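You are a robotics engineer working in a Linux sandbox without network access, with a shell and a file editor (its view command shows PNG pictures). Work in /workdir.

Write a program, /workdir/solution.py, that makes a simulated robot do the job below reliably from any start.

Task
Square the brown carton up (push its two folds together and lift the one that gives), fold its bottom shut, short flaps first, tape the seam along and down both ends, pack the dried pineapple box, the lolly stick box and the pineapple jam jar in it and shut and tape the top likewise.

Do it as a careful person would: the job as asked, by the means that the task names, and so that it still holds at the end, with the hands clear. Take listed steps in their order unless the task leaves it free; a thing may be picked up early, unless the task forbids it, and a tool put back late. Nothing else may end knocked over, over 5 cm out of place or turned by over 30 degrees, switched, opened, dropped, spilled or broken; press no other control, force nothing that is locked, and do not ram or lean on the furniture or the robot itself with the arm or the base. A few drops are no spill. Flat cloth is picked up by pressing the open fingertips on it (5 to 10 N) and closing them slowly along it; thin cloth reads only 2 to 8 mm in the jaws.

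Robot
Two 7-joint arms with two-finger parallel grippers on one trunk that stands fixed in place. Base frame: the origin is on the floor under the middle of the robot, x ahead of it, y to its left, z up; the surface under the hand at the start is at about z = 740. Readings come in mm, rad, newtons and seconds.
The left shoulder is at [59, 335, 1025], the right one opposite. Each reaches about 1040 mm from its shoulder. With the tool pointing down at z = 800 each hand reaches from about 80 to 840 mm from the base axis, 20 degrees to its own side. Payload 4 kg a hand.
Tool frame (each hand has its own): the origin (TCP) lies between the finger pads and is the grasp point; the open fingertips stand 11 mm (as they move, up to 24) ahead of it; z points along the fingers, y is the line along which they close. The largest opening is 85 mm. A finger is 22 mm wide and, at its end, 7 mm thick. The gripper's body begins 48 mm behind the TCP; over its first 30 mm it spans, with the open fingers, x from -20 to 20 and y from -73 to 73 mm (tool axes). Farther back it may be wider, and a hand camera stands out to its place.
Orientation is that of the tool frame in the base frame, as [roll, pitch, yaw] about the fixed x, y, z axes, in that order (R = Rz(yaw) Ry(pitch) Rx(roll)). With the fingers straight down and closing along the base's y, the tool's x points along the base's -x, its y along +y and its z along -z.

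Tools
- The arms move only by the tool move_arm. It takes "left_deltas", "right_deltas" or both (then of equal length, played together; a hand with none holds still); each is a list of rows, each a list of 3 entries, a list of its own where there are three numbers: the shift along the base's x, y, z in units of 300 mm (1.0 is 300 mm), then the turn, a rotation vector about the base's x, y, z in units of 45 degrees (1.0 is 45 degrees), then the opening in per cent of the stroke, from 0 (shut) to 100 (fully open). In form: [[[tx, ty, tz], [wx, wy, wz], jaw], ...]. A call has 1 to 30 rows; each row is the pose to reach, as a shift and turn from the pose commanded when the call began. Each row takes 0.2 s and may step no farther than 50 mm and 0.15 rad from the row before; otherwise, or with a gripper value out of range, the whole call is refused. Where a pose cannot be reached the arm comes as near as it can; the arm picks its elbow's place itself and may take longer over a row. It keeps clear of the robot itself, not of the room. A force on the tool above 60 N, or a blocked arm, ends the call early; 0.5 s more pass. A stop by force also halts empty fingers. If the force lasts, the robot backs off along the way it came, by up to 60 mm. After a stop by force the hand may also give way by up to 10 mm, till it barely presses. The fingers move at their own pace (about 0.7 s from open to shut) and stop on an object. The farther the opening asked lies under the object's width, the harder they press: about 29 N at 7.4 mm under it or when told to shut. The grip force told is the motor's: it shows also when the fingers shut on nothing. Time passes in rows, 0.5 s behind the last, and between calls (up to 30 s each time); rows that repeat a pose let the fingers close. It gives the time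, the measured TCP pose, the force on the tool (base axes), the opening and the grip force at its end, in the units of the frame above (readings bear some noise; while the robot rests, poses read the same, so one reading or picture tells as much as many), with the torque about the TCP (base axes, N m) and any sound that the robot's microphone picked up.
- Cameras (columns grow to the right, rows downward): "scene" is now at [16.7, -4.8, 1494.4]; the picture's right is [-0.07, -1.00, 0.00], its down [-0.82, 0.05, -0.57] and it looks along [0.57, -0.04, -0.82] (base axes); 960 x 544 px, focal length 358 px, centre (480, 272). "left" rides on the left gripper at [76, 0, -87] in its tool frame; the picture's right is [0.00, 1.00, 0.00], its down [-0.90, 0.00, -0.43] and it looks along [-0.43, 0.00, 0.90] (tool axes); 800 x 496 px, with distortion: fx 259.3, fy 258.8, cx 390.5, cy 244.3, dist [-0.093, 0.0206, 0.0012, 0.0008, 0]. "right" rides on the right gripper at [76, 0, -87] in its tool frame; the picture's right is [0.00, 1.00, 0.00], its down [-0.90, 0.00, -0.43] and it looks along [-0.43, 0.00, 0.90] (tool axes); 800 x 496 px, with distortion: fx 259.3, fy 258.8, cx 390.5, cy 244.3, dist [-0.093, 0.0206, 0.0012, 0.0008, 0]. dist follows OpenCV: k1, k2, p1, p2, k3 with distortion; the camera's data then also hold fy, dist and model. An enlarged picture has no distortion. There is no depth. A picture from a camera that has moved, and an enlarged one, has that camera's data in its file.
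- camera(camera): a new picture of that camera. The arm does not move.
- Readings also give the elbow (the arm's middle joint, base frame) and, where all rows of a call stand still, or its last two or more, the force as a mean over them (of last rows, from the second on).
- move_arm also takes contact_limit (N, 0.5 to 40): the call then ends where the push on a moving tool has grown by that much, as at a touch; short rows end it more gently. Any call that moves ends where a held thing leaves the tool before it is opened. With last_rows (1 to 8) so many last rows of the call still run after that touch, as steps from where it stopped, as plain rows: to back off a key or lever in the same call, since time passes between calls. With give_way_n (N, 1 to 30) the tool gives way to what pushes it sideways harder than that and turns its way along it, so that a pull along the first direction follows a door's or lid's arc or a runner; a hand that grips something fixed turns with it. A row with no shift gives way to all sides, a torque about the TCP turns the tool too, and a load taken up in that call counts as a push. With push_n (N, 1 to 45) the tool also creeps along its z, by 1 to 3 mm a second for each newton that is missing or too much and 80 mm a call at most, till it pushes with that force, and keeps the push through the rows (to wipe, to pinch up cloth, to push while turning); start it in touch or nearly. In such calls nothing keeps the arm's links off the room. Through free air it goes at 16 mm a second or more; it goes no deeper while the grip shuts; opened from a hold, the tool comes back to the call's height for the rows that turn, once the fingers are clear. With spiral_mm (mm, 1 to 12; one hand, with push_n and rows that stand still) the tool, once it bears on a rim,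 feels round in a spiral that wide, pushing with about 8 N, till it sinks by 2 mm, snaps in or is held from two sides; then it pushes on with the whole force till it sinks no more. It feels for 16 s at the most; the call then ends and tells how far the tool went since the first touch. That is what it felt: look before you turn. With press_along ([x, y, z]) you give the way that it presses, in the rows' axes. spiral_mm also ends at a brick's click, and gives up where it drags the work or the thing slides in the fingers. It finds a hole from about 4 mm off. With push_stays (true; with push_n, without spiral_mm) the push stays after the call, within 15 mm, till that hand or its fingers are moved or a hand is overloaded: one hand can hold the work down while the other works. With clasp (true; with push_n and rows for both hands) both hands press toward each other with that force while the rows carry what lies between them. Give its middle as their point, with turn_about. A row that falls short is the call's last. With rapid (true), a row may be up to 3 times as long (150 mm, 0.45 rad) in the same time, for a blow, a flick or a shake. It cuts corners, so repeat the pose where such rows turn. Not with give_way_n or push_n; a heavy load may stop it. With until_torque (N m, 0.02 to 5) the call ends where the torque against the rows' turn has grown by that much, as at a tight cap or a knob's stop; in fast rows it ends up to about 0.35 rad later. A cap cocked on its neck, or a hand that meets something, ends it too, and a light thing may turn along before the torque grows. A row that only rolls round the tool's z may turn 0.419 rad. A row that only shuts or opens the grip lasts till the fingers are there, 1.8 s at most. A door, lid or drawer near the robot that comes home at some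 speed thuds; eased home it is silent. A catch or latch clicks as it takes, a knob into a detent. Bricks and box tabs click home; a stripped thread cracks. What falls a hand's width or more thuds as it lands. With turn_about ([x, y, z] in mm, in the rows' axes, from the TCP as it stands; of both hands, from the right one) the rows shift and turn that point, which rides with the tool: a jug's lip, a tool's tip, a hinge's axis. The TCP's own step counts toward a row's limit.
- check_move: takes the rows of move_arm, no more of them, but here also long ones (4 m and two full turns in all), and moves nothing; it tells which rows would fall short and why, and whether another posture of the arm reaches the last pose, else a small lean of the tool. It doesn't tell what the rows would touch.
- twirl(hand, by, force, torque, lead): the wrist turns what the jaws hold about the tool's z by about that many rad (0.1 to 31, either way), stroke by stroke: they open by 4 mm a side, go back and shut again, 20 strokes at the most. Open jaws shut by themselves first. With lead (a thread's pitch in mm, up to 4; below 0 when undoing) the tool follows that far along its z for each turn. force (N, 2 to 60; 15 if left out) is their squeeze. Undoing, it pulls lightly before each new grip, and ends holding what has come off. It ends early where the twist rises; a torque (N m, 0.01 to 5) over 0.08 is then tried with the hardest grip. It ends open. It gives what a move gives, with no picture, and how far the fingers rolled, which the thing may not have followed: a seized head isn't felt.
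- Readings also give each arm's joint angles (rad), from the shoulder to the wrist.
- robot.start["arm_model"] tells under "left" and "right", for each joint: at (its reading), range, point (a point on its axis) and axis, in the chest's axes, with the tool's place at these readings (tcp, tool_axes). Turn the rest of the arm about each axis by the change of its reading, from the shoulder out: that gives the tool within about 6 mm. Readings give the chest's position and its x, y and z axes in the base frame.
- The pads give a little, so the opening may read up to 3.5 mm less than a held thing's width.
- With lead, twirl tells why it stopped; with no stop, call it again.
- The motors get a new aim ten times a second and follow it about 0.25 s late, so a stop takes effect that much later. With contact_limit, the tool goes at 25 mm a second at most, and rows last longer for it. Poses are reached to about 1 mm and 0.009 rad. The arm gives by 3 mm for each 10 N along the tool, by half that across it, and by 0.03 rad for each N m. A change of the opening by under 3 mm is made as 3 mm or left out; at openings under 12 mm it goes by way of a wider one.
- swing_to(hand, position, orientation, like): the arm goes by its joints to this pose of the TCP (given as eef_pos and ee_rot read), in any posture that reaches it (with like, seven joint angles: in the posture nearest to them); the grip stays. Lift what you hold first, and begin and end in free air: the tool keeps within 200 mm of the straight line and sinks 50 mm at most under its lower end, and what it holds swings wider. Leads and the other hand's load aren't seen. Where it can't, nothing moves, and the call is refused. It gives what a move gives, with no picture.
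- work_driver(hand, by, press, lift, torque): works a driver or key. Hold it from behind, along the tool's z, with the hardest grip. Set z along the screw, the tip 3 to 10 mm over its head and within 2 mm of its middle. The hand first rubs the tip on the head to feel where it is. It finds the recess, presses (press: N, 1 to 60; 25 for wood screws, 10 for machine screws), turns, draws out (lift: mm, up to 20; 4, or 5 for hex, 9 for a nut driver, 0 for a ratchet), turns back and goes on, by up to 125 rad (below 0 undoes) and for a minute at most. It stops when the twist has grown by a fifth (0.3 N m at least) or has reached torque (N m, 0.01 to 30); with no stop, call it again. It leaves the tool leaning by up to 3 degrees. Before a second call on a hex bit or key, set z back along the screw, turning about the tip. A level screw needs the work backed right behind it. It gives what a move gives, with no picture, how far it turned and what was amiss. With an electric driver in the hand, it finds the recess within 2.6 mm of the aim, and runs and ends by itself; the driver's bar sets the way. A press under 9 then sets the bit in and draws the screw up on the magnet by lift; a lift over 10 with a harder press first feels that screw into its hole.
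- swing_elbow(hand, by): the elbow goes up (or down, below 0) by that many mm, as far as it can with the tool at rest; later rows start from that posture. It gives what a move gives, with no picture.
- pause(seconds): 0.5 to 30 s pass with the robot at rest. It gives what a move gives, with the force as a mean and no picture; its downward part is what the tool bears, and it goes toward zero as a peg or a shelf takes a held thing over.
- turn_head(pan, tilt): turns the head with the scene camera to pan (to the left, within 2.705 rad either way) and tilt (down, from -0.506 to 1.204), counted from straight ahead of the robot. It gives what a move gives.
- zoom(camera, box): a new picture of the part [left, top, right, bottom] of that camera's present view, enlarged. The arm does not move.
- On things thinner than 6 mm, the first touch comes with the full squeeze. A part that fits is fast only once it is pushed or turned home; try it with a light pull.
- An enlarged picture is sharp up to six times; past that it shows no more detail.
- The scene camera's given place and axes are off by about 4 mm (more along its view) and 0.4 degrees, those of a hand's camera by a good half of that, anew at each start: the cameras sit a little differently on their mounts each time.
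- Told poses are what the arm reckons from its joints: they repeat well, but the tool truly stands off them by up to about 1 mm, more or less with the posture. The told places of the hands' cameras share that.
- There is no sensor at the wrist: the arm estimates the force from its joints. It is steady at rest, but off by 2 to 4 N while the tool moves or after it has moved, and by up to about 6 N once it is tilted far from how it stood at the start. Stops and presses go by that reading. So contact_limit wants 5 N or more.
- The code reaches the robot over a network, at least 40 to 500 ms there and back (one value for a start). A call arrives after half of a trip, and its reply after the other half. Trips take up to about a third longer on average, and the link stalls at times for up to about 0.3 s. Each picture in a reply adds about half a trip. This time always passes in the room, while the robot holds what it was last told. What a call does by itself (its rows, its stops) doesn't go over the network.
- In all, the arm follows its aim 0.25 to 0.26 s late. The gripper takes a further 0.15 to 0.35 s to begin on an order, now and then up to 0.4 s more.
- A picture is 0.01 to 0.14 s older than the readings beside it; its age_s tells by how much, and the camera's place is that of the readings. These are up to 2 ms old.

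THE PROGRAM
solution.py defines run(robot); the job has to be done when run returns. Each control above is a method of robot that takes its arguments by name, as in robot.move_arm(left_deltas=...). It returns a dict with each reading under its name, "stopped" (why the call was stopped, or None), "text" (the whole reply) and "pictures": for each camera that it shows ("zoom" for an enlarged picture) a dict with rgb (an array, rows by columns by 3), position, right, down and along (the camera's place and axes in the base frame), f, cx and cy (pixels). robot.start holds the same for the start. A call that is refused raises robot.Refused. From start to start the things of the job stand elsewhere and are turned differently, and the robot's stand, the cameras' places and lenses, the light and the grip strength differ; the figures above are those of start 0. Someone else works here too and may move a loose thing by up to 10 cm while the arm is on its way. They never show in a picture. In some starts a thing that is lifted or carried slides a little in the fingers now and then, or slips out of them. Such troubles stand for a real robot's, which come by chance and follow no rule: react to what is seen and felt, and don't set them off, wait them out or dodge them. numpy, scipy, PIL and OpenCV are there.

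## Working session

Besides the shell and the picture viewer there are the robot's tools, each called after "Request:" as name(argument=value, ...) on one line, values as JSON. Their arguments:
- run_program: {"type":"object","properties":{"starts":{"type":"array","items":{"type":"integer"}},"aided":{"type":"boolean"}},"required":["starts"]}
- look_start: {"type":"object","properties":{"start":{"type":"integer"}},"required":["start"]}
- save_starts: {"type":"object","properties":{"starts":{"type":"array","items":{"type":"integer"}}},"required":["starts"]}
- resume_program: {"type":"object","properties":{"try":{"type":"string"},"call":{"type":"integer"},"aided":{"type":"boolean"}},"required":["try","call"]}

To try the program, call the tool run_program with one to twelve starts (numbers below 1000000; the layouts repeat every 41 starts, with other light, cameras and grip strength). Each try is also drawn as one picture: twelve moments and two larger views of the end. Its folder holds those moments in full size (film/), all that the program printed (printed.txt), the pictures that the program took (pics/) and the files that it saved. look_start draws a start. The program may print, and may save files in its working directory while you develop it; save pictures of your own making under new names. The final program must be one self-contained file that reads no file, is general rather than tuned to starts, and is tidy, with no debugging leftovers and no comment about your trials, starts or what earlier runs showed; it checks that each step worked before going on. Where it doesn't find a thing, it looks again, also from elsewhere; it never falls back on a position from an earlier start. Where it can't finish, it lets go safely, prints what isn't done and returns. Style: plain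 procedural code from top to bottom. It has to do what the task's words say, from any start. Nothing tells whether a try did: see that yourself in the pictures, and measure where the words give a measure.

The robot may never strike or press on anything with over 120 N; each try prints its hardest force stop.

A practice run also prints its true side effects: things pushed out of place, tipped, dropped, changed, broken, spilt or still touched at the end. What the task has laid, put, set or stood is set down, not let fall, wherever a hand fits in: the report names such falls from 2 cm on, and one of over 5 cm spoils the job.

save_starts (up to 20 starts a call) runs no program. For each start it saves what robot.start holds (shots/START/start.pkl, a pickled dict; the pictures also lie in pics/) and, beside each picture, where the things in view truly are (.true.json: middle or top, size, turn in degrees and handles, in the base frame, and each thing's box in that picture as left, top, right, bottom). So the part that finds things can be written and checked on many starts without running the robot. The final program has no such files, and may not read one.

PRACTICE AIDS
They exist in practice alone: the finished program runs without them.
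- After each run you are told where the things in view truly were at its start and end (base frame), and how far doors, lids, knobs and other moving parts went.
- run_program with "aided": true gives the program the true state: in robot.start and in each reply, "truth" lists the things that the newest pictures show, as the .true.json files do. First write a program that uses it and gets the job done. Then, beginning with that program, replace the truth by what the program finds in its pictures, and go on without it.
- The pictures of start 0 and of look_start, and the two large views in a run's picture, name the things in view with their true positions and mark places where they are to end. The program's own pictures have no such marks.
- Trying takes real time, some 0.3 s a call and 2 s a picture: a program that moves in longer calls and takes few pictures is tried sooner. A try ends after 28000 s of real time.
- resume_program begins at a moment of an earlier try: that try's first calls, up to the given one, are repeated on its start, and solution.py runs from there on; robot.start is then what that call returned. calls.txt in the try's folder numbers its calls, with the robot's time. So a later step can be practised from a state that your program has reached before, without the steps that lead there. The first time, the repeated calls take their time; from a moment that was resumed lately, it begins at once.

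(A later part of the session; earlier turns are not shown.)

```bash
cd /workdir && wc -l src/*.py solution.py final_v3.py && cmp solution.py final_v3.py && echo same && cat src/b_see.py
```

```text
   293 src/a_base.py
   516 src/b_see.py
   808 src/c_job.py
  1578 solution.py
  1578 final_v3.py
  4773 total
same


# ---------------------------------------------------------------- pictures

def project(picture, points):
    view = (np.asarray(points, float) - picture['position']) @ picture['axes']
    return picture['centre'] + picture['f'] * view[..., :2] / np.maximum(view[..., 2:], 10)


def sample(picture, points):
    """The pixels at those of the points that are in the picture."""
    spots = project(picture, points).reshape(-1, 2).round().astype(int)
    spots = spots[((spots >= 0) & (spots < picture['pixels'].shape[1::-1])).all(1)]
    return picture['pixels'][spots[:, 1], spots[:, 0]]


def develop(raw, camera):
    """Straighten a picture, balance its colours on the grey table, and turn them to hue, saturation and value."""
    f, centre, rgb = raw['f'], np.array([raw['cx'], raw['cy']]), np.asarray(raw['rgb'])
    if 'dist' in raw:
        lens = np.array([[f, 0, centre[0]], [0, raw['fy'], centre[1]], [0, 0, 1]])
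        f, centre = 2 * f, 2 * centre
        straight = np.array([[f, 0, centre[0]], [0, f, centre[1]], [0, 0, 1]])
        size = 2 * rgb.shape[1], 2 * rgb.shape[0]
        maps = cv2.initUndistortRectifyMap(lens, np.array(raw['dist'], float), None, straight, size, cv2.CV_32FC1)
        rgb = cv2.remap(rgb, *maps, cv2.INTER_LINEAR)
    rgb = cv2.GaussianBlur(rgb.astype(np.float32) / 255, (0, 0), 1)
    axes = np.column_stack([raw['right'], raw['down'], raw['along']])
    shift, rotation = state['mounts'][camera]
    picture = dict(position=raw['position'] + axes @ shift, axes=rotation @ axes, f=f, centre=centre, pixels=rgb)
    grey = sample(picture, np.mgrid[300:750:10, -750:400:10, TABLE:TABLE + 1].T)
    grey = grey[(grey.max(1) < .97) & (grey.min(1) > np.maximum(.25, .7 * grey.max(1)))]
    if len(grey) > 30:
        rgb /= np.median(grey / grey.mean(1, keepdims=True), axis=0)
    picture['pixels'] = cv2.cvtColor(rgb, cv2.COLOR_RGB2HSV)
    return picture


def photo(camera):
    return develop(state['robot'].camera(camera=camera)['pictures'][camera], camera)


def zoom_on(spot, reach):
    """An enlarged picture from the head of what lies within `reach` to the left and right of a spot."""
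    view = state['view']
    size = np.array(view['pixels'].shape[1::-1])
    distance = (spot - view['position']) @ view['axes'][:, 2]
    half = size * min(view['f'] * reach / distance / size[0], .5)
    middle = np.clip(project(view, spot), half, size - half)
    box = np.r_[middle - half, middle + half].round().astype(int).tolist()
    return develop(state['robot'].zoom(camera='scene', box=box)['pictures']['zoom'], 'scene')


def photo_from_above(spot, height=1190):
    """Take a picture with a free hand from a height over a spot, or from as near there as the arm reaches."""
    hand = min(HANDS, key=lambda hand: (hand in state['held'], np.linalg.norm(spot - SHOULDERS[hand])))
    way = level(spot - AHEAD * 45 - SHOULDERS[hand], 0)
    way *= np.clip(np.linalg.norm(way), 280, 590) / np.linalg.norm(way)
    pose = level(SHOULDERS[hand] + way, height - 87), frame(-UP, AHEAD), 85
    approach(**{hand: [(level(pose[0], max(pose[0][2], aim(hand)[0][2])),) + pose[1:], pose]})
    picture = photo(hand)
    rest(hand)
    return picture


def outline(picture, points):
    return cv2.convexHull(project(picture, points).astype(np.float32))[:, 0]


def likeness(picture, colour):
    """A map that is 1 on a colour, -1 on the table and the tray, -0.4 on what may hide the colour, -0.1 in glare."""
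    hue, saturation, value = cv2.split(picture['pixels'])

    def share(name):
        middle, width, least = COLOURS[name]
        return (np.abs(wrap(hue - middle)) < width) * (value > .06) * np.clip((saturation - least) / .12 + .5, 0, 1)

    other = -.4 - .6 * np.maximum((saturation < .25) * (value > .22), share('teal'))
    other[value > .94] = -.1
    if colour == 'orange':
        # Card in the shade looks nearly orange, so on the carton more saturation is asked for.
        points, _ = carton_model()[0](*state['seen']['carton'][:3])[0]
        saturation -= cv2.fillConvexPoly(np.zeros_like(value), outline(picture, points).astype(np.int32), .15)
    return (other + share(colour) * (1 - other)).astype(np.float32)


def overlap(picture, maps, parts):
    """The likeness summed within the outlines of convex parts, listed from back to front, and their area."""
    outlines = [outline(picture, points) for points, _ in parts]
    corners, size = np.vstack(outlines), picture['pixels'].shape[1::-1]
    low, high = np.clip([corners.min(0) - 1, corners.max(0) + 2], 0, size).astype(int)
    sums = np.zeros(2)
    if (high <= low).any():
        return sums
    canvas = np.zeros((high - low)[::-1], np.uint8)
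    for k, polygon in enumerate(outlines):
        cv2.fillConvexPoly(canvas, ((polygon - low) * 16).round().astype(np.int32), k + 1, shift=4)
    for k, (_, colour) in enumerate(parts):
        if colour:
            mask = (canvas == k + 1).view(np.uint8)
            mean = cv2.mean(maps[colour][low[1]:high[1], low[0]:high[0]], mask)[0]
            sums += cv2.countNonZero(mask) * np.array([mean, 1])
    return sums


def fit(views, guesses, spans, steps):
    """Search round one or more guesses for the figures with which a shape lies best on its colours.

    `views` are pairs of a picture and the shape in it. Gives the figures and the mean
    likeness within the shape, or -1 if much of it is out of the first picture.
    """
    guesses = np.atleast_2d(guesses)
    maps = [{colour: likeness(picture, colour) for colour in {colour for _, colour in shape(*guesses[0])} if colour}
            for picture, shape in views]
    weights = np.array([(picture['position'][2] - TABLE) / picture['f'] for picture, _ in views]) ** 2

    def sums(figures):
        return weights @ [overlap(picture, colours, shape(*figures)) for (picture, shape), colours in zip(views, maps)]

    def misfit(figures):
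        return -sums(figures)[0]

    def descend(guess):
        ranges = [middle + step * np.arange(-(span // step), span // step + 1)
                  for middle, span, step in zip(guess, spans, steps)]
        figures = np.array(min(itertools.product(*ranges), key=misfit), float)
        bounds = figures[:, None] + np.outer(steps, [-4, 4])
        for scale in (.6, -.25, .1):
            simplex = figures + np.vstack([np.zeros(len(figures)), np.diag(steps) * scale])
            figures = minimize(misfit, figures, method='Nelder-Mead', bounds=bounds,
                               options=dict(initial_simplex=simplex, xatol=.1, fatol=np.inf)).x
        return figures

    best = min(map(descend, guesses), key=misfit)
    total, area = sums(best)
    picture, shape = views[0]
    points = np.vstack([points for points, _ in shape(*best)])
    return best, total / area if area and len(sample(picture, points)) > .6 * len(points) else -1


# ---------------------------------------------------------------- the shapes of things

def block(*limits):
    return np.array(list(itertools.product(*limits)), float)


def drum(x, y, radius, heights):
    return np.array([[x + radius * cos(a), y + radius * sin(a), z] for a in range(0, 360, 15) for z in heights])


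def bevelled(x, y, z):
    return np.vstack([block(*([x, y, z] + np.outer(1 - .7 * row, [3.6, -3.6]))) for row in np.eye(3)])


def placed(parts, position, axes):
    return [(position + points @ axes.T, colour) for points, colour in parts]


def standing(parts, height=TABLE):
    """The shape of a thing on the table, as a function of its x, y and yaw."""
    return lambda x, y, yaw=0: placed(parts, np.array([x, y, height]), turn(UP, yaw))


def tube(x, y, yaw, angle=2):
    """The carton with all flaps open, lying on a long wall with its short walls raised by an angle."""
    rise, out = 160 * np.array([cos(angle), sin(angle)]), CARD * np.array([-sin(angle), cos(angle)])
    left, right = np.array([[-108 - rise[0] / 2, CARD], [108 - rise[0] / 2, CARD]])
    long = [left - [0, CARD], right - [0, CARD], left + rise + [0, CARD], right + rise + [0, CARD]]
    short = [left + out, left + rise + out, right - out, right + rise - out]
    points = [[a, side * end, z] for walls, end in ((long, 128), (short, 124)) for a, z in walls for side in (-1, 1)]
    return standing([(np.array(points), 'card')])(x, y, yaw)


def height_at(roll, shut):
    """The height of the carton's middle when it is rolled about its length and touches the table."""
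    ends = [HALF_HIGH if shut > end else LONG_HINGE[1] + FLAP - 1 for end in (0, 1)]
    return TABLE + HALF_WIDE * abs(cos(roll)) + max(ends[1] * sin(roll), -ends[0] * sin(roll))


def carton_shape(roll, shut, flaps, upright):
    """The squared carton, rolled about its length, with so many ends shut and the last one's flaps at an angle.

    `upright` lists the long flaps of that end which still stand: -1 is the near one and 1 the far one.
    """
    points = []
    for end, side in enumerate((-1, 1)):
        angle = 0 if shut <= end else flaps if shut == end + 1 else 90
        across, along = LONG_HINGE[0] - 80 * sin(angle), LONG_HINGE[1] + 80 * cos(angle)
        points += [block((-108, 108), (-83, 83), [side * 49]), block((-108, 108), (-across, across), [side * along]),
                   block((-113, 113), (-78, 78), [side * (45 if angle else 124)])]
    parts = [np.vstack(points) @ turn(AHEAD, -90 - roll).T]
    parts += [block((-108, 108), (side * 80, side * 83), (0, LONG_HINGE[1] + 80)) for side in upright]
    return standing([(points, 'card') for points in parts], height_at(roll, shut))


def good_shape(name):
    """The shape of a box, or of the jar's lid, as a function of its x, y, yaw, z and tilt; at first, on the tray."""
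    half = np.array(SIZES[name]) / 2

    def box(x, y, yaw, z=TABLE + 4 + half[2], tilt=0):
        parts = [(block(*np.outer(half, [-1, 1])), 'orange' if name == PINEAPPLE else 'blue')]
        return placed(parts, np.array([x, y, z]), attitude(yaw, tilt))

    def lid(x, y, yaw=0, z=TABLE + 4 + 2 * half[2], tilt=0):
        parts = [(drum(0, 0, 21.5, (-6.5 * sin(tilt), 6.5 * sin(tilt))), 'gold')]
        return placed(parts, np.array([x, y, z]), attitude(yaw, tilt))

    return lid if name == JAR else box


def hang_of(angle, u, w):
    """Where the right hand's TCP is on the gun, and the hand's axes in the gun's, when it hangs at an angle."""
    return np.array([u, GUN_GRIP[1], w]), frame([sin(angle), 0, -cos(angle)], np.array([cos(angle), 0, sin(angle)]))


def attitude(yaw, pitch=0, roll=0):
    return turn(UP, yaw) @ turn(RIGHT, pitch) @ turn(AHEAD, roll)


def red_bar(x, y, yaw, z=TABLE + GUN_HEIGHT, pitch=0):
    """The core of the gun's handle."""
    return placed([(BAR, 'red')], np.array([x, y, z]), attitude(yaw, pitch))


def gun_at(x, y, yaw, z, pitch, roll):
    """The middle and the axes of the gun, from the middle of its handle and its attitude."""
    axes = attitude(yaw, pitch, roll)
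    return [x, y, z] - axes @ HANDLE.mean(0), axes


def fallen_gun(eye):
    """The shape of the gun in any attitude, as it is seen from a point."""
    def shape(*figures):
        centre, axes = gun_at(*figures)
        return placed(WHOLE_GUN if (eye - centre) @ axes[:, 2] > 0 else WHOLE_GUN[::-1], centre, axes)
    return shape


HANDLE, ROLL, HUB = bevelled((-153, -22), (-27, -5), (-19, 19)), drum(38, 9, 53.5, (-24, 24.5)), drum(38, 9, 36, [25])
PLATE = np.array([[u, v, -28] for u, v in ((-40, 23), (67, 23), (146, -49), (138, -57), (-40, -33))])
WHOLE_GUN = [(PLATE, None), (HUB * [1, 1, -1], 'red'), (HANDLE, 'red'), (drum(*ROLLER[:2], 12, (-24, 24)), 'orange'),
             (ROLL, 'orange'), (HUB, 'red')]
BAR = block((-58, 58), (-11, 11), (-11, 11))
LYING_GUN = standing([(HANDLE, 'red'), (ROLL, None), (HUB, 'red')], TABLE + GUN_HEIGHT)
HELD_GUN = [(ROLL, 'orange'), (HUB, 'red'), (HANDLE, 'red')]
HAND = np.vstack([block((-11, 11), (-48, 0, 48), [15]), block((-20, 20), (-73, 0, 73), (-35, -90)),
                  block((-55, 100), (-20, 20), [-84])])
TRAY = standing([(block((-88, 88), (-128, 128), (0, 11)), 'teal')])


# ---------------------------------------------------------------- finding things

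def seek(name, shape, steps, least, reach, yaw_span=90, region=(480, -150, 240, 640), views=('head', 'hand')):
    """Find a thing where it was last, else anywhere on the table, else from a free hand above the table.

    Gives its figures: x, y and, with more steps, its yaw and opening angle. `least` is the likeness it needs.
    """
    count, last = len(steps), state['seen'].get(name)

    def anywhere(picture):
        return fit([(picture, shape)], [*region[:2], -90, 45][:count], (*region[2:], yaw_span, 45), steps)

    for view in ('last',) * (last is not None) + views:
        if view == 'hand':
            picture = photo_from_above(level((620, region[1]) if last is None else last, 0) + AHEAD * 80)
            figures, quality = anywhere(picture)
        else:
            guess = last[:count] if view == 'last' else anywhere(photo('scene'))[0]
            picture = zoom_on(level(guess, TABLE + 60), reach)
            spans = (2 * steps[0], 2 * steps[1]) + ((yaw_span, 45) if state['attempt'] else steps[2:])
            figures, quality = fit([(picture, shape)], guess, spans, steps)
        if quality > least:
            state['seen'][name], state['picture'] = figures, picture
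            return figures
    raise Hitch(f'the {name} is not to be found')


def find_tray_edge():
    _, y, yaw = seek('tray', TRAY, (40, 40, 30), 0, 420)
    return y - 90 * abs(sin(yaw)) - 130 * abs(cos(yaw))


def spot_fallen_gun():
    """Find the gun's handle from three sides, and try on it all the ways the gun may lie."""
    state['seen'].pop('gun', None)
    spot = level(seek('gun', red_bar, (20, 20, 20), .2, 400, region=(480, -380, 240, 420)), TABLE + GUN_HEIGHT)
    spot += (state['picture']['position'] - spot) * .1
    pictures = [photo_from_above(spot + AHEAD * 110 + RIGHT * side) for side in (-110, 130)]
    pictures.append(state['picture'])
    (x, y, yaw, z, pitch), quality = fit([(picture, red_bar) for picture in pictures], (*spot[:2], 0, 860, 0),
                                         (120, 120, 80, 100, 60), (24, 24, 26, 25, 30))
    if quality < .3:
        raise Hitch('it is not clear how the gun lies')
    guesses = [(x, y, yaw + 90 - 90 * end, z, pitch * end, roll) for end in (1, -1) for roll in (0, 90, 180, 270)]
    views = [(picture, fallen_gun(picture['position'])) for picture in pictures]
    return gun_at(*fit(views, guesses, (0, 0, 12, 0, 12, 30), (15, 15, 12, 15, 12, 30))[0])


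def spot_gun():
    """The gun's middle and axes."""
    try:
        figures = seek('gun', LYING_GUN, (25, 25, 20), .83, 400, 180, views=('head',))
    except Hitch:
        return spot_fallen_gun()
    return level(figures, TABLE + GUN_HEIGHT), attitude(figures[2])


def grip_yaw(x, yaw=None):
    """The yaw of the left hand on a thing that lies along a yaw; on the upright jar, one that suits the arm's reach."""
    return 90 + (x - 500) / 7 if yaw is None else -45 + wrap(yaw + 45, 180)


def spot_good(name):
    """The middle and yaw of one of the goods on the tray."""
    figures = seek(name, good_shape(name), SEARCH[name][0], .15, 300, region=(*state['seen']['tray'][:2], 200, 225))
    return level(figures, TABLE + 4 + SIZES[name][2] / 2), grip_yaw(figures[0], *figures[2:])


def search_for(name, middle, spans, posts):
    """Search round a spot for one of the goods, from the head and from above two posts, then look from three sides.

    Gives the x, y, yaw, z and tilt of its shape, or None.
    """
    def search(pictures, x, y, z, spans, steps, tilts=(0, 90)):
        guesses = [(x, y, 0, z, tilt) for tilt in tilts]
        return fit([(picture, good_shape(name)) for picture in pictures], guesses, spans, steps)

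    pictures = [zoom_on(middle, 650)] + [photo_from_above(post) for post in posts]
    finds = [search([picture], *middle, (*spans, 60, 0, 0), (24, 24, 60, 2, 2)) for picture in pictures]
    spot = level(max(finds, key=lambda find: (find[0][0] < middle[0] + spans[0], find[1]))[0], middle[2])
    # The lid mirrors the lamps into a camera on its left; every other attempt looks from farther right.
    aside = RIGHT * (30 if state['attempt'] % 2 else 120)
    pictures = [zoom_on(spot, 300)] + [photo_from_above(spot + AHEAD * x + aside) for x in (-30, 100)]
    for tilts in ((0, 90), (0,)):
        figures, quality = search(pictures, *spot[:2], 815, (48, 48, 80, 60, 0), (16, 16, 26, 20, 10), tilts)
        # A box on end that would reach through the table is a lying one, half hidden.
        if name == JAR or figures[4] < 45 or figures[3] > TABLE + SIZES[name][0] / 2 - 10:
            break
    # The packed boxes have yellow print, which is a little like the lid.
    on_print = name == JAR and (np.abs(in_line(level(figures, 0)) - [PLACES[LOLLY][0], 0]) < [66, 28]).all()
    return tuple(figures) if quality > (.35 if on_print else -.1) else None


def spot_fallen_good(name):
    """The middle, yaw and tilt of one of the goods, wherever it is; for a jar on its side, the lid is the middle."""
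    carton, height = state['carton']['centre'], SIZES[name][2]
    figures = (search_for(name, np.array([470, 70, 785]), (260, 480), [carton + AHEAD * x for x in (30, 200)])
               or search_for(name, np.array([570, 280, 785]), (336, 240), block((380, 750), [300], [785])))
    if not figures:
        raise Hitch(f'the {name} is not to be found')
    x, y, yaw, z, tilt = figures
    spot = np.array([x, y, z])
    if name != JAR:
        return level(spot, max(z, TABLE + height / 2)), grip_yaw(x, yaw), abs(tilt)
    # Through its glass the lid looks higher than it is; outside the carton the jar is taken as low as it can rest.
    if not in_carton(spot, np.inf):
        z = TABLE
    if abs(tilt) < 45:
        return level(spot, max(z - height / 2, TABLE + 31)), grip_yaw(x), 0
    return level(spot, max(z - 5, TABLE + 29)), grip_yaw(x, yaw), 90


def is_packed(name, spot):
    """Whether one of the goods shows from above at its spot in the carton."""
    top = spot[2] + (SIZES[name][2] / 2 if name == JAR else 0)
    view = photo_from_above(spot + AHEAD * 45 + RIGHT * 30), good_shape(name)
    return fit([view], (*spot[:2], -90, top), (30, 30, 0, 0), (15, 15, 10, 3))[1] > 0


def look_closer(picture, shape, centre, yaw, steps, least):
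    """The middle and yaw of a thing in a new picture, moved or not; the given ones where glare hides its colour."""
    figures, quality = fit([(picture, shape)], [*centre[:2], yaw][:len(steps)], (120, 120, 40), steps)
    return (level(figures, centre[2]), [*figures, yaw][2]) if quality > least else (centre, yaw)


def measure_hang():
    """See how the gun hangs in the right hand, and give the angle."""
    position, axes = measured('right')

    def shape(*figures):
        offset, rotation = hang_of(*figures)
        return placed(HELD_GUN, position - axes @ rotation.T @ offset, axes @ rotation.T)

    figures, quality = fit([(photo('right'), shape)], (85, -122, 0), (48, 24, 10), (6, 12, 10))
    if quality < .45:
        raise Hitch('the gun does not hang in the fingers')
    state['held']['right'] = hang_of(*figures)
    return figures[0]


def carton_model():
    """The carton's shape as it should be by now, and the steps of the search for it."""
    carton = state['carton']
    if carton['roll'] == 0:
        return tube, (40, 40, 20, 20) if carton['angle'] > 10 else (40, 40, 15)
    return carton_shape(carton['roll'], carton['shut'], carton['flaps'], carton['upright']), (30, 30, 15)


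def find_carton():
    """Look at the carton, and note its middle, its yaw and, while it is being squared, the angle of its walls."""
    carton = state['carton']
    figures = seek('carton', *carton_model(), .65, 450)
    middle = -45 if carton['roll'] in (90, 270) else -90
    figures[2] = middle + wrap(figures[2] - middle, 180)
    carton.update(centre=level(figures, height_at(carton['roll'], carton['shut'])), yaw=figures[2],
                  angle=[*figures, carton['angle']][3])
    return carton


def expect_carton(centre, yaw, **changes):
    state['carton'].update(changes)
    state['seen']['carton'] = np.array([centre[0], centre[1], yaw, state['carton']['angle']])


def check_unmoved(limit=11):
    """With the hands at the carton or on their way, make sure that it still is where it was seen; gives its figures."""
    shape, before = carton_model()[0], state['seen']['carton']
    state['picture'] = zoom_on(level(before, TABLE + 60), 450)
    view = state['picture'], lambda x, y, yaw: shape(x, y, yaw, *before[3:])
    figures, quality = fit([view], before[:3], (90, 90, 15), (30, 30, 15))
    if quality < .4:
        return before
    if np.linalg.norm((figures - before[:3]) * [1, 1, 1.5]) > limit:
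        raise Hitch('the carton has been moved')
    return figures


def follow_carton():
    """Note how far the carton has crept under the fingers."""
    carton = state['carton']
    figures = state['seen']['carton'] = check_unmoved(25)
    carton.update(centre=level(figures, carton['centre'][2]), yaw=figures[2])


def carton_frame():
    ex = heading(state['carton']['yaw'])
    return state['carton']['centre'], ex, np.cross(UP, ex)


def in_line(centre):
    """How far a spot lies along and across the carton from its middle."""
    return ((centre - state['carton']['centre']) @ turn(UP, state['carton']['yaw']))[:2]


def in_carton(points, top):
    """Whether any of the points lies within the carton's outline, lower than `top` above its middle."""
    carton = state['carton']
    points = np.atleast_2d(points - carton['centre']) @ turn(UP, carton['yaw'])
    return ((np.abs(points[:, :2]) < [HALF_LONG + 6, HALF_WIDE + 6]).all(1) & (points[:, 2] < top)).any()


def tint(picture, along, across, heights):
    """The median hue, saturation and value of a patch of the carton, given in its axes from its middle."""
    carton = state['carton']
    pixels = sample(picture, carton['centre'] + block(along, across, heights) @ turn(UP, carton['yaw']).T)
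    return np.median(pixels, axis=0) if len(pixels) else np.zeros(3)


def brightness(across, height):
    """How bright a strip along the top of the carton last seen is, to its near wall: card that faces up is brighter."""
    along = range(-80, 81, 5)
    wall = tint(state['picture'], along, [-HALF_WIDE], np.arange(755, 825, 5) - state['carton']['centre'][2])
    return tint(state['picture'], along, [across], [height])[2] / max(wall[2], .01)


def upright_flaps():
    """Which of the long flaps of the carton last seen are not folded in."""
    near, far = brightness(-46, 76), brightness(46, 76)
    return [-1] * int(near < 1.23) + [1] * int(far < max(1.16, .6 * near))


def taped(picture, along, heights):
    """Whether a patch of the carton is more saturated on both sides of the seam's line than farther out."""
    card = tint(picture, along, (-52, -46, -40, 40, 46, 52), heights)[1]
    return all(tint(picture, along, side * np.arange(6, 18, 3), heights)[1] > card + .06 for side in (-1, 1))


def seam_taped(pictures, spots, height=HALF_HIGH):
    return all(any(taped(picture, spot + np.arange(-8, 9, 4), [height]) for picture in pictures) for spot in spots)


def calibrate_hand(hand, picture):
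    """Find how a hand's camera sits on its mount, from the outlines of the open fingertips."""
    position, axes = measured(hand)
    shade = np.sqrt(cv2.GaussianBlur(picture['pixels'][..., 2], (0, 0), 1))
    shifts = np.mgrid[-8:8.1:.5, -8:8.1:.5, -8:8.1:1].reshape(3, -1).T
    fingertip = np.array([[9.8, 48, 9.5], [9.8, 42.5, 9.5], [-12, 42.5, 9.5], [-12, 42.5, -2]])
    contrast = 0
    for side in (-1, 1):
        corners = position + fingertip * [1, side, 1] @ axes.T
        for start, end in zip(corners, corners[1:]):
            across = unit(project(picture, end) - project(picture, start))[::-1] * [-2 * side, 2 * side]
            spots = project(picture, np.linspace(start, end, 10)[1:-1] - (shifts @ picture['axes'].T)[:, None])
            outer, inner = (cv2.remap(shade, (spots + k * across).astype(np.float32), None, cv2.INTER_LINEAR)
                            for k in (1, -1))
            contrast += np.sqrt(np.maximum(outer - inner, 0)).mean(1)
    shift = shifts[contrast.argmax()]
    state['mounts'][hand] = state['mounts'][hand][0] + shift, np.eye(3)
    picture['position'] += picture['axes'] @ shift


def calibrate():
    """Set the hands' cameras right by their fingertips, and the head's by what they see of the flat carton."""
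    guess = state['seen']['carton'][:3]
    approach(**{hand: (level(guess, TABLE + 215) + RIGHT * side * 125, frame(-UP, AHEAD), 85)
                for hand, side in HANDS.items()})
    pictures = [photo(hand) for hand in HANDS]
    for hand, picture in zip(HANDS, pictures):
        calibrate_hand(hand, picture)
    pictures.append(zoom_on(level(guess, TABLE), 450))
    left, right, head = (level(fit([(picture, tube)], guess, (0, 0, 0), (20, 20, 8))[0], TABLE) for picture in pictures)
    if np.linalg.norm(left - right) > 10 or np.linalg.norm(head - level(guess, TABLE)) > 8:
        raise Hitch('the cameras disagree about the flat carton')
    told, true = (unit(spot - pictures[2]['position']) for spot in (head, (left + right) / 2))
    state['mounts']['scene'] = np.zeros(3), cv2.Rodrigues(np.cross(told, true))[0] @ state['mounts']['scene'][1]
    return (left + right) / 2
```

```bash
cd /workdir && cat src/a_base.py
```

```text
"""Square up a flat carton, tape its bottom, pack three goods in it and tape its top.

Lengths are in mm and angles in degrees, in the base frame. A pose is a tuple
(position, axes, opening). The carton's own axes are ex (along its length, to the
robot's right) and ey (across it, away from the robot).
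"""
import itertools
import math
import re

import cv2
import numpy as np
from scipy.optimize import minimize
from scipy.spatial.transform import Rotation

UP, AHEAD, RIGHT = np.array([[0., 0, 1], [1, 0, 0], [0, -1, 0]])
HANDS = {'left': -1, 'right': 1}
TABLE, CLEAR_HEIGHT = 740., 1040.
FULL_SQUEEZE = 7.4  # so far under a thing's width the fingers press with all their force
SHOULDERS = {hand: np.array([59., -335 * side, 0]) for hand, side in HANDS.items()}
HAND_LENGTH = 310.  # from the wrist to the TCP
REST_JOINTS = np.array([-.3, .2, 0, 1.45, 0, 1.49, 0])

# The carton: outer half sizes, the flaps' hinges from the middle of the walls, its card.
HALF_LONG, HALF_WIDE, HALF_HIGH = 113.5, 83.5, 50.
SHORT_HINGE, LONG_HINGE = (112., 44.), (82., 48.)
FLAP, CARD = 82., 3.5
FLOOR, ABOVE_FLAPS = TABLE + 2 * CARD + 1, TABLE + 2 * HALF_HIGH + FLAP + 22

# The tape gun, along its length (u), to its left (v) and up (w) as it lies on the table.
GUN_HEIGHT, GUN_GRIP, GUN_NOSE = 29., np.array([-104., -16, 0]), 150.
GUN_HANG = 113.  # the angle from the tool's x to the gun's length while taping
ROLLER = np.array([142., -50, 0])

PINEAPPLE, LOLLY, JAR = 'dried pineapple box', 'lolly stick box', 'pineapple jam jar'
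SIZES = {PINEAPPLE: (120, 52, 40), LOLLY: (125, 45, 30), JAR: (52, 52, 60)}
# Their middles in the carton, along it and over its floor: the boxes lie one on the other.
PLACES = {PINEAPPLE: (-38, 20), LOLLY: (-37, 55), JAR: (66, 30)}
# The steps of the search for each in x, y and yaw, and the likeness it has from close by.
SEARCH = {PINEAPPLE: ((25, 25, 20), .15), LOLLY: ((25, 25, 20), .15), JAR: ((15, 15), .75)}

# Colours: hue, how far the hue may differ, least saturation.
COLOURS = {'card': (31, 13, .22), 'orange': (29, 11, .48), 'red': (0, 14, .22),
           'gold': (51, 13, .2), 'blue': (216, 18, .25), 'teal': (184, 14, .2)}

state = {}


class Hitch(Exception):
    """A step went wrong; it can be tried again after a new look."""


def verify(done, doubt):
    """Have a step done again while it doesn't look done, twice at most; after that, go on and say so."""
    if done:
        return
    state['doubts'] += 1
    if state['doubts'] <= 2:
        raise Hitch(doubt)
    print(f'Going on, though it looks as if {doubt}')


# ---------------------------------------------------------------- geometry

def sin(angle):
    return math.sin(math.radians(angle))


def cos(angle):
    return math.cos(math.radians(angle))


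def unit(vector):
    return np.asarray(vector, float) / np.linalg.norm(vector)


def turn(axis, angle):
    return cv2.Rodrigues(unit(axis) * math.radians(angle))[0]


def heading(yaw):
    return np.array([cos(yaw), sin(yaw), 0])


def yaw_of(vector):
    return math.degrees(math.atan2(vector[1], vector[0]))


def wrap(angle, period=360):
    return (angle + period / 2) % period - period / 2


def level(point, height):
    return np.array([point[0], point[1], height], float)


def frame(z, x):
    """Axes with the given z and with x as near to the given one as can be."""
    z = unit(z)
    x = unit(x - z * (x @ z))
    return np.column_stack([x, np.cross(z, x), z])


def leaning(toward, angle):
    """The direction of the fingers of a hand that leans over toward a side."""
    return -toward * sin(angle) - UP * cos(angle)


def reaching(hand, spot):
    """The direction of the fingers at a spot on the table: as near to straight down as the arm's reach allows."""
    way = level(SHOULDERS[hand] - spot, 0)
    distance = np.linalg.norm(way)
    return leaning(unit(way), math.degrees((distance - np.clip(distance, 270, 600)) / HAND_LENGTH))


def lead(opening):
    """How far the fingertips stand ahead of the TCP."""
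    return math.sqrt(57 ** 2 - (opening / 2 - 5.8) ** 2) - 32.7


def tips_at(spot, z, x, opening, push):
    """The pose in which the fingertips, pushing along `push`, touch a spot."""
    axes = frame(z, x)
    side = np.clip(4 * push @ axes, -1, 1)
    corner = [11 * side[0], 0 if opening else 6.5 * side[1], lead(opening)]
    return spot - axes @ corner, axes, opening


def shifted(pose, shift):
    return (pose[0] + shift,) + tuple(pose[1:])


def opened(pose, opening):
    return pose[0], pose[1], opening


def carried(pose, old, new, rotation):
    """A pose that rides with a thing which turns about `old` and goes to `new`."""
    return new + rotation @ (pose[0] - old), rotation @ pose[1], pose[2]


# ---------------------------------------------------------------- motion

def reading(hand, name):
    return np.array(state['reply'][f'{hand}_{name}'], float)


def measured(hand):
    return reading(hand, 'eef_pos'), Rotation.from_euler('xyz', reading(hand, 'ee_rot')).as_matrix()


def aim(hand):
    return state['aim'][hand]


def take_stock(hand):
    """Make the hand's measured pose its aim, as the robot does after a stop."""
    state['aim'][hand] = measured(hand) + (aim(hand)[2],)


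def spread(ways, step, twist):
    """Cut the hands' ways into equally many rows of limited length and turn."""
    rows = {hand: [aim(hand)] for hand in ways}
    for k in range(max(map(len, ways.values()))):
        legs, count = {}, 1
        for hand, way in ways.items():
            start, end = rows[hand][-1], way[min(k, len(way) - 1)]
            shift, vector = end[0] - start[0], Rotation.from_matrix(end[1] @ start[1].T).as_rotvec()
            legs[hand] = start, shift, vector, end[2]
            count = max(count, math.ceil(np.linalg.norm(shift) / step),
                        math.ceil(math.degrees(np.linalg.norm(vector)) / twist))
        for hand, (start, shift, vector, opening) in legs.items():
            rows[hand] += [(start[0] + shift * t, Rotation.from_rotvec(vector * t).as_matrix() @ start[1], opening)
                           for t in np.arange(1, count + 1) / count]
    return {hand: rows[hand][1:] for hand in ways}


def move(left=None, right=None, step=40, twist=7.5, touch=None, holding=False, loose=False):
    """Lead the hands through a pose or a list of poses each.

    With `touch` (N) the move ends at a contact, and True is returned. With `holding`,
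    the loss of the held thing is a hitch. With `loose`, the end of an arm's reach is none.
    """
    ways = {hand: way if isinstance(way, list) else [way]
            for hand, way in (('left', left), ('right', right)) if way is not None}
    rows = spread(ways, step, twist)
    while all(rows.values()):
        order = {'contact_limit': touch} if touch else {}
        for hand in rows:
            position, axes, _ = aim(hand)
            order[hand + '_deltas'] = [
                [((p - position) / 300).tolist(),
                 (Rotation.from_matrix(a @ axes.T).as_rotvec() * 4 / math.pi).tolist(), opening / .85]
                for p, a, opening in rows[hand][:30]]
        reply = state['reply'] = state['robot'].move_arm(**order)
        state['rips'] += len(re.findall(r'\brip\b', reply['text']))
        trouble = reply['stopped'] or ('out of reach' if 'out of reach' in reply['text'] else '')
        row = re.search(r'row (\d+)', reply['stopped'] or reply['text']) if trouble else None
        done = int(row.group(1)) if row else 30
        for hand in rows:
            state['aim'][hand] = rows[hand][:done][-1]
            rows[hand] = rows[hand][done:] or ([aim(hand)] if trouble else [])
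        if not trouble:
            continue
        for hand in HANDS:
            take_stock(hand)
        if 'as much as was asked' in trouble:
            return True
        if loose and trouble == 'out of reach':
            return False
        if 'held thing' not in trouble or holding:
            raise Hitch(trouble.split(';')[0])
        rows = spread(rows, 45, 8)
    return False


def press(step, **ways):
    """Move against something that ought to give."""
    if move(step=step, touch=35, **ways):
        raise Hitch('a hand met something that does not give')


def grip(hand, opening):
    """Set the fingers with the arm at rest, and tell how wide they end."""
    move(**{hand: opened(aim(hand), opening)})
    return float(reading(hand, 'opening'))


def wait(seconds):
    state['reply'] = state['robot'].pause(seconds=seconds)


def approach(step=40, holding=False, **poses):
    """Move through free air, and take out what offset earlier stops have left."""
    move(step=step, holding=holding, **poses)
    for hand in poses:
        goal = aim(hand)
        if np.linalg.norm(measured(hand)[0] - goal[0]) > 3.5:
            take_stock(hand)
            move(holding=holding, **{hand: goal})


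def tool_pose(hand, joints):
    """Where the tool is at these joint angles, by the arm's model."""
    model = state['arm_model'][hand]
    position, axes = np.array(model['tcp'], float), np.array(model['tool_axes'], float).T
    for k in reversed(range(7)):
        rotation = turn(model['axis'][k], math.degrees(joints[k] - model['at'][k]))
        position, axes = model['point'][k] + rotation @ (position - model['point'][k]), rotation @ axes
    chest = np.array(state['reply']['chest axes']).T
    return state['reply']['chest position'] + chest @ position, chest @ axes


def take_posture(hand, joints):
    """Bring the arm to a posture by its joints, in stages that keep the tool's way short."""
    start = reading(hand, 'joint angles')
    count = math.ceil(np.abs(joints - start).max() / .9)
    for t in np.arange(1, count + 1) / count:
        stage = start + (joints - start) * t
        position, axes = tool_pose(hand, stage)
        try:
            state['reply'] = state['robot'].swing_to(
                hand=hand, position=position.tolist(), like=stage.tolist(),
                orientation=Rotation.from_matrix(axes).as_euler('xyz').tolist())
        except state['robot'].Refused:
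            continue
        take_stock(hand)
    if np.abs(joints - reading(hand, 'joint angles')).max() > 1:
        raise Hitch(f'the {hand} arm did not come to its posture')


def withdraw(*hands):
    """Back the hands off whatever they touch, and raise them."""
    ways = {}
    for hand in hands:
        position, axes, opening = aim(hand)
        back = position + (UP - axes[:, 2]) * 22
        if position[2] < CLEAR_HEIGHT:
            ways[hand] = [(back, axes, opening), (level(back, CLEAR_HEIGHT + 30), axes, opening)]
    if ways:
        move(step=20, loose=True, **ways)


def rest(*hands):
    """Take raised hands aside, out of the head's view of the table, fingers down."""
    plain = {hand: tool_pose(hand, REST_JOINTS) + (aim(hand)[2],) for hand in hands
             if np.abs(reading(hand, 'joint angles') - REST_JOINTS)[4:].max() < 2}
    if plain:
        move(loose=True, **plain)
    for hand in hands:
        if np.abs(reading(hand, 'joint angles') - REST_JOINTS).max() > .35:
            take_posture(hand, REST_JOINTS)
        take_stock(hand)
```

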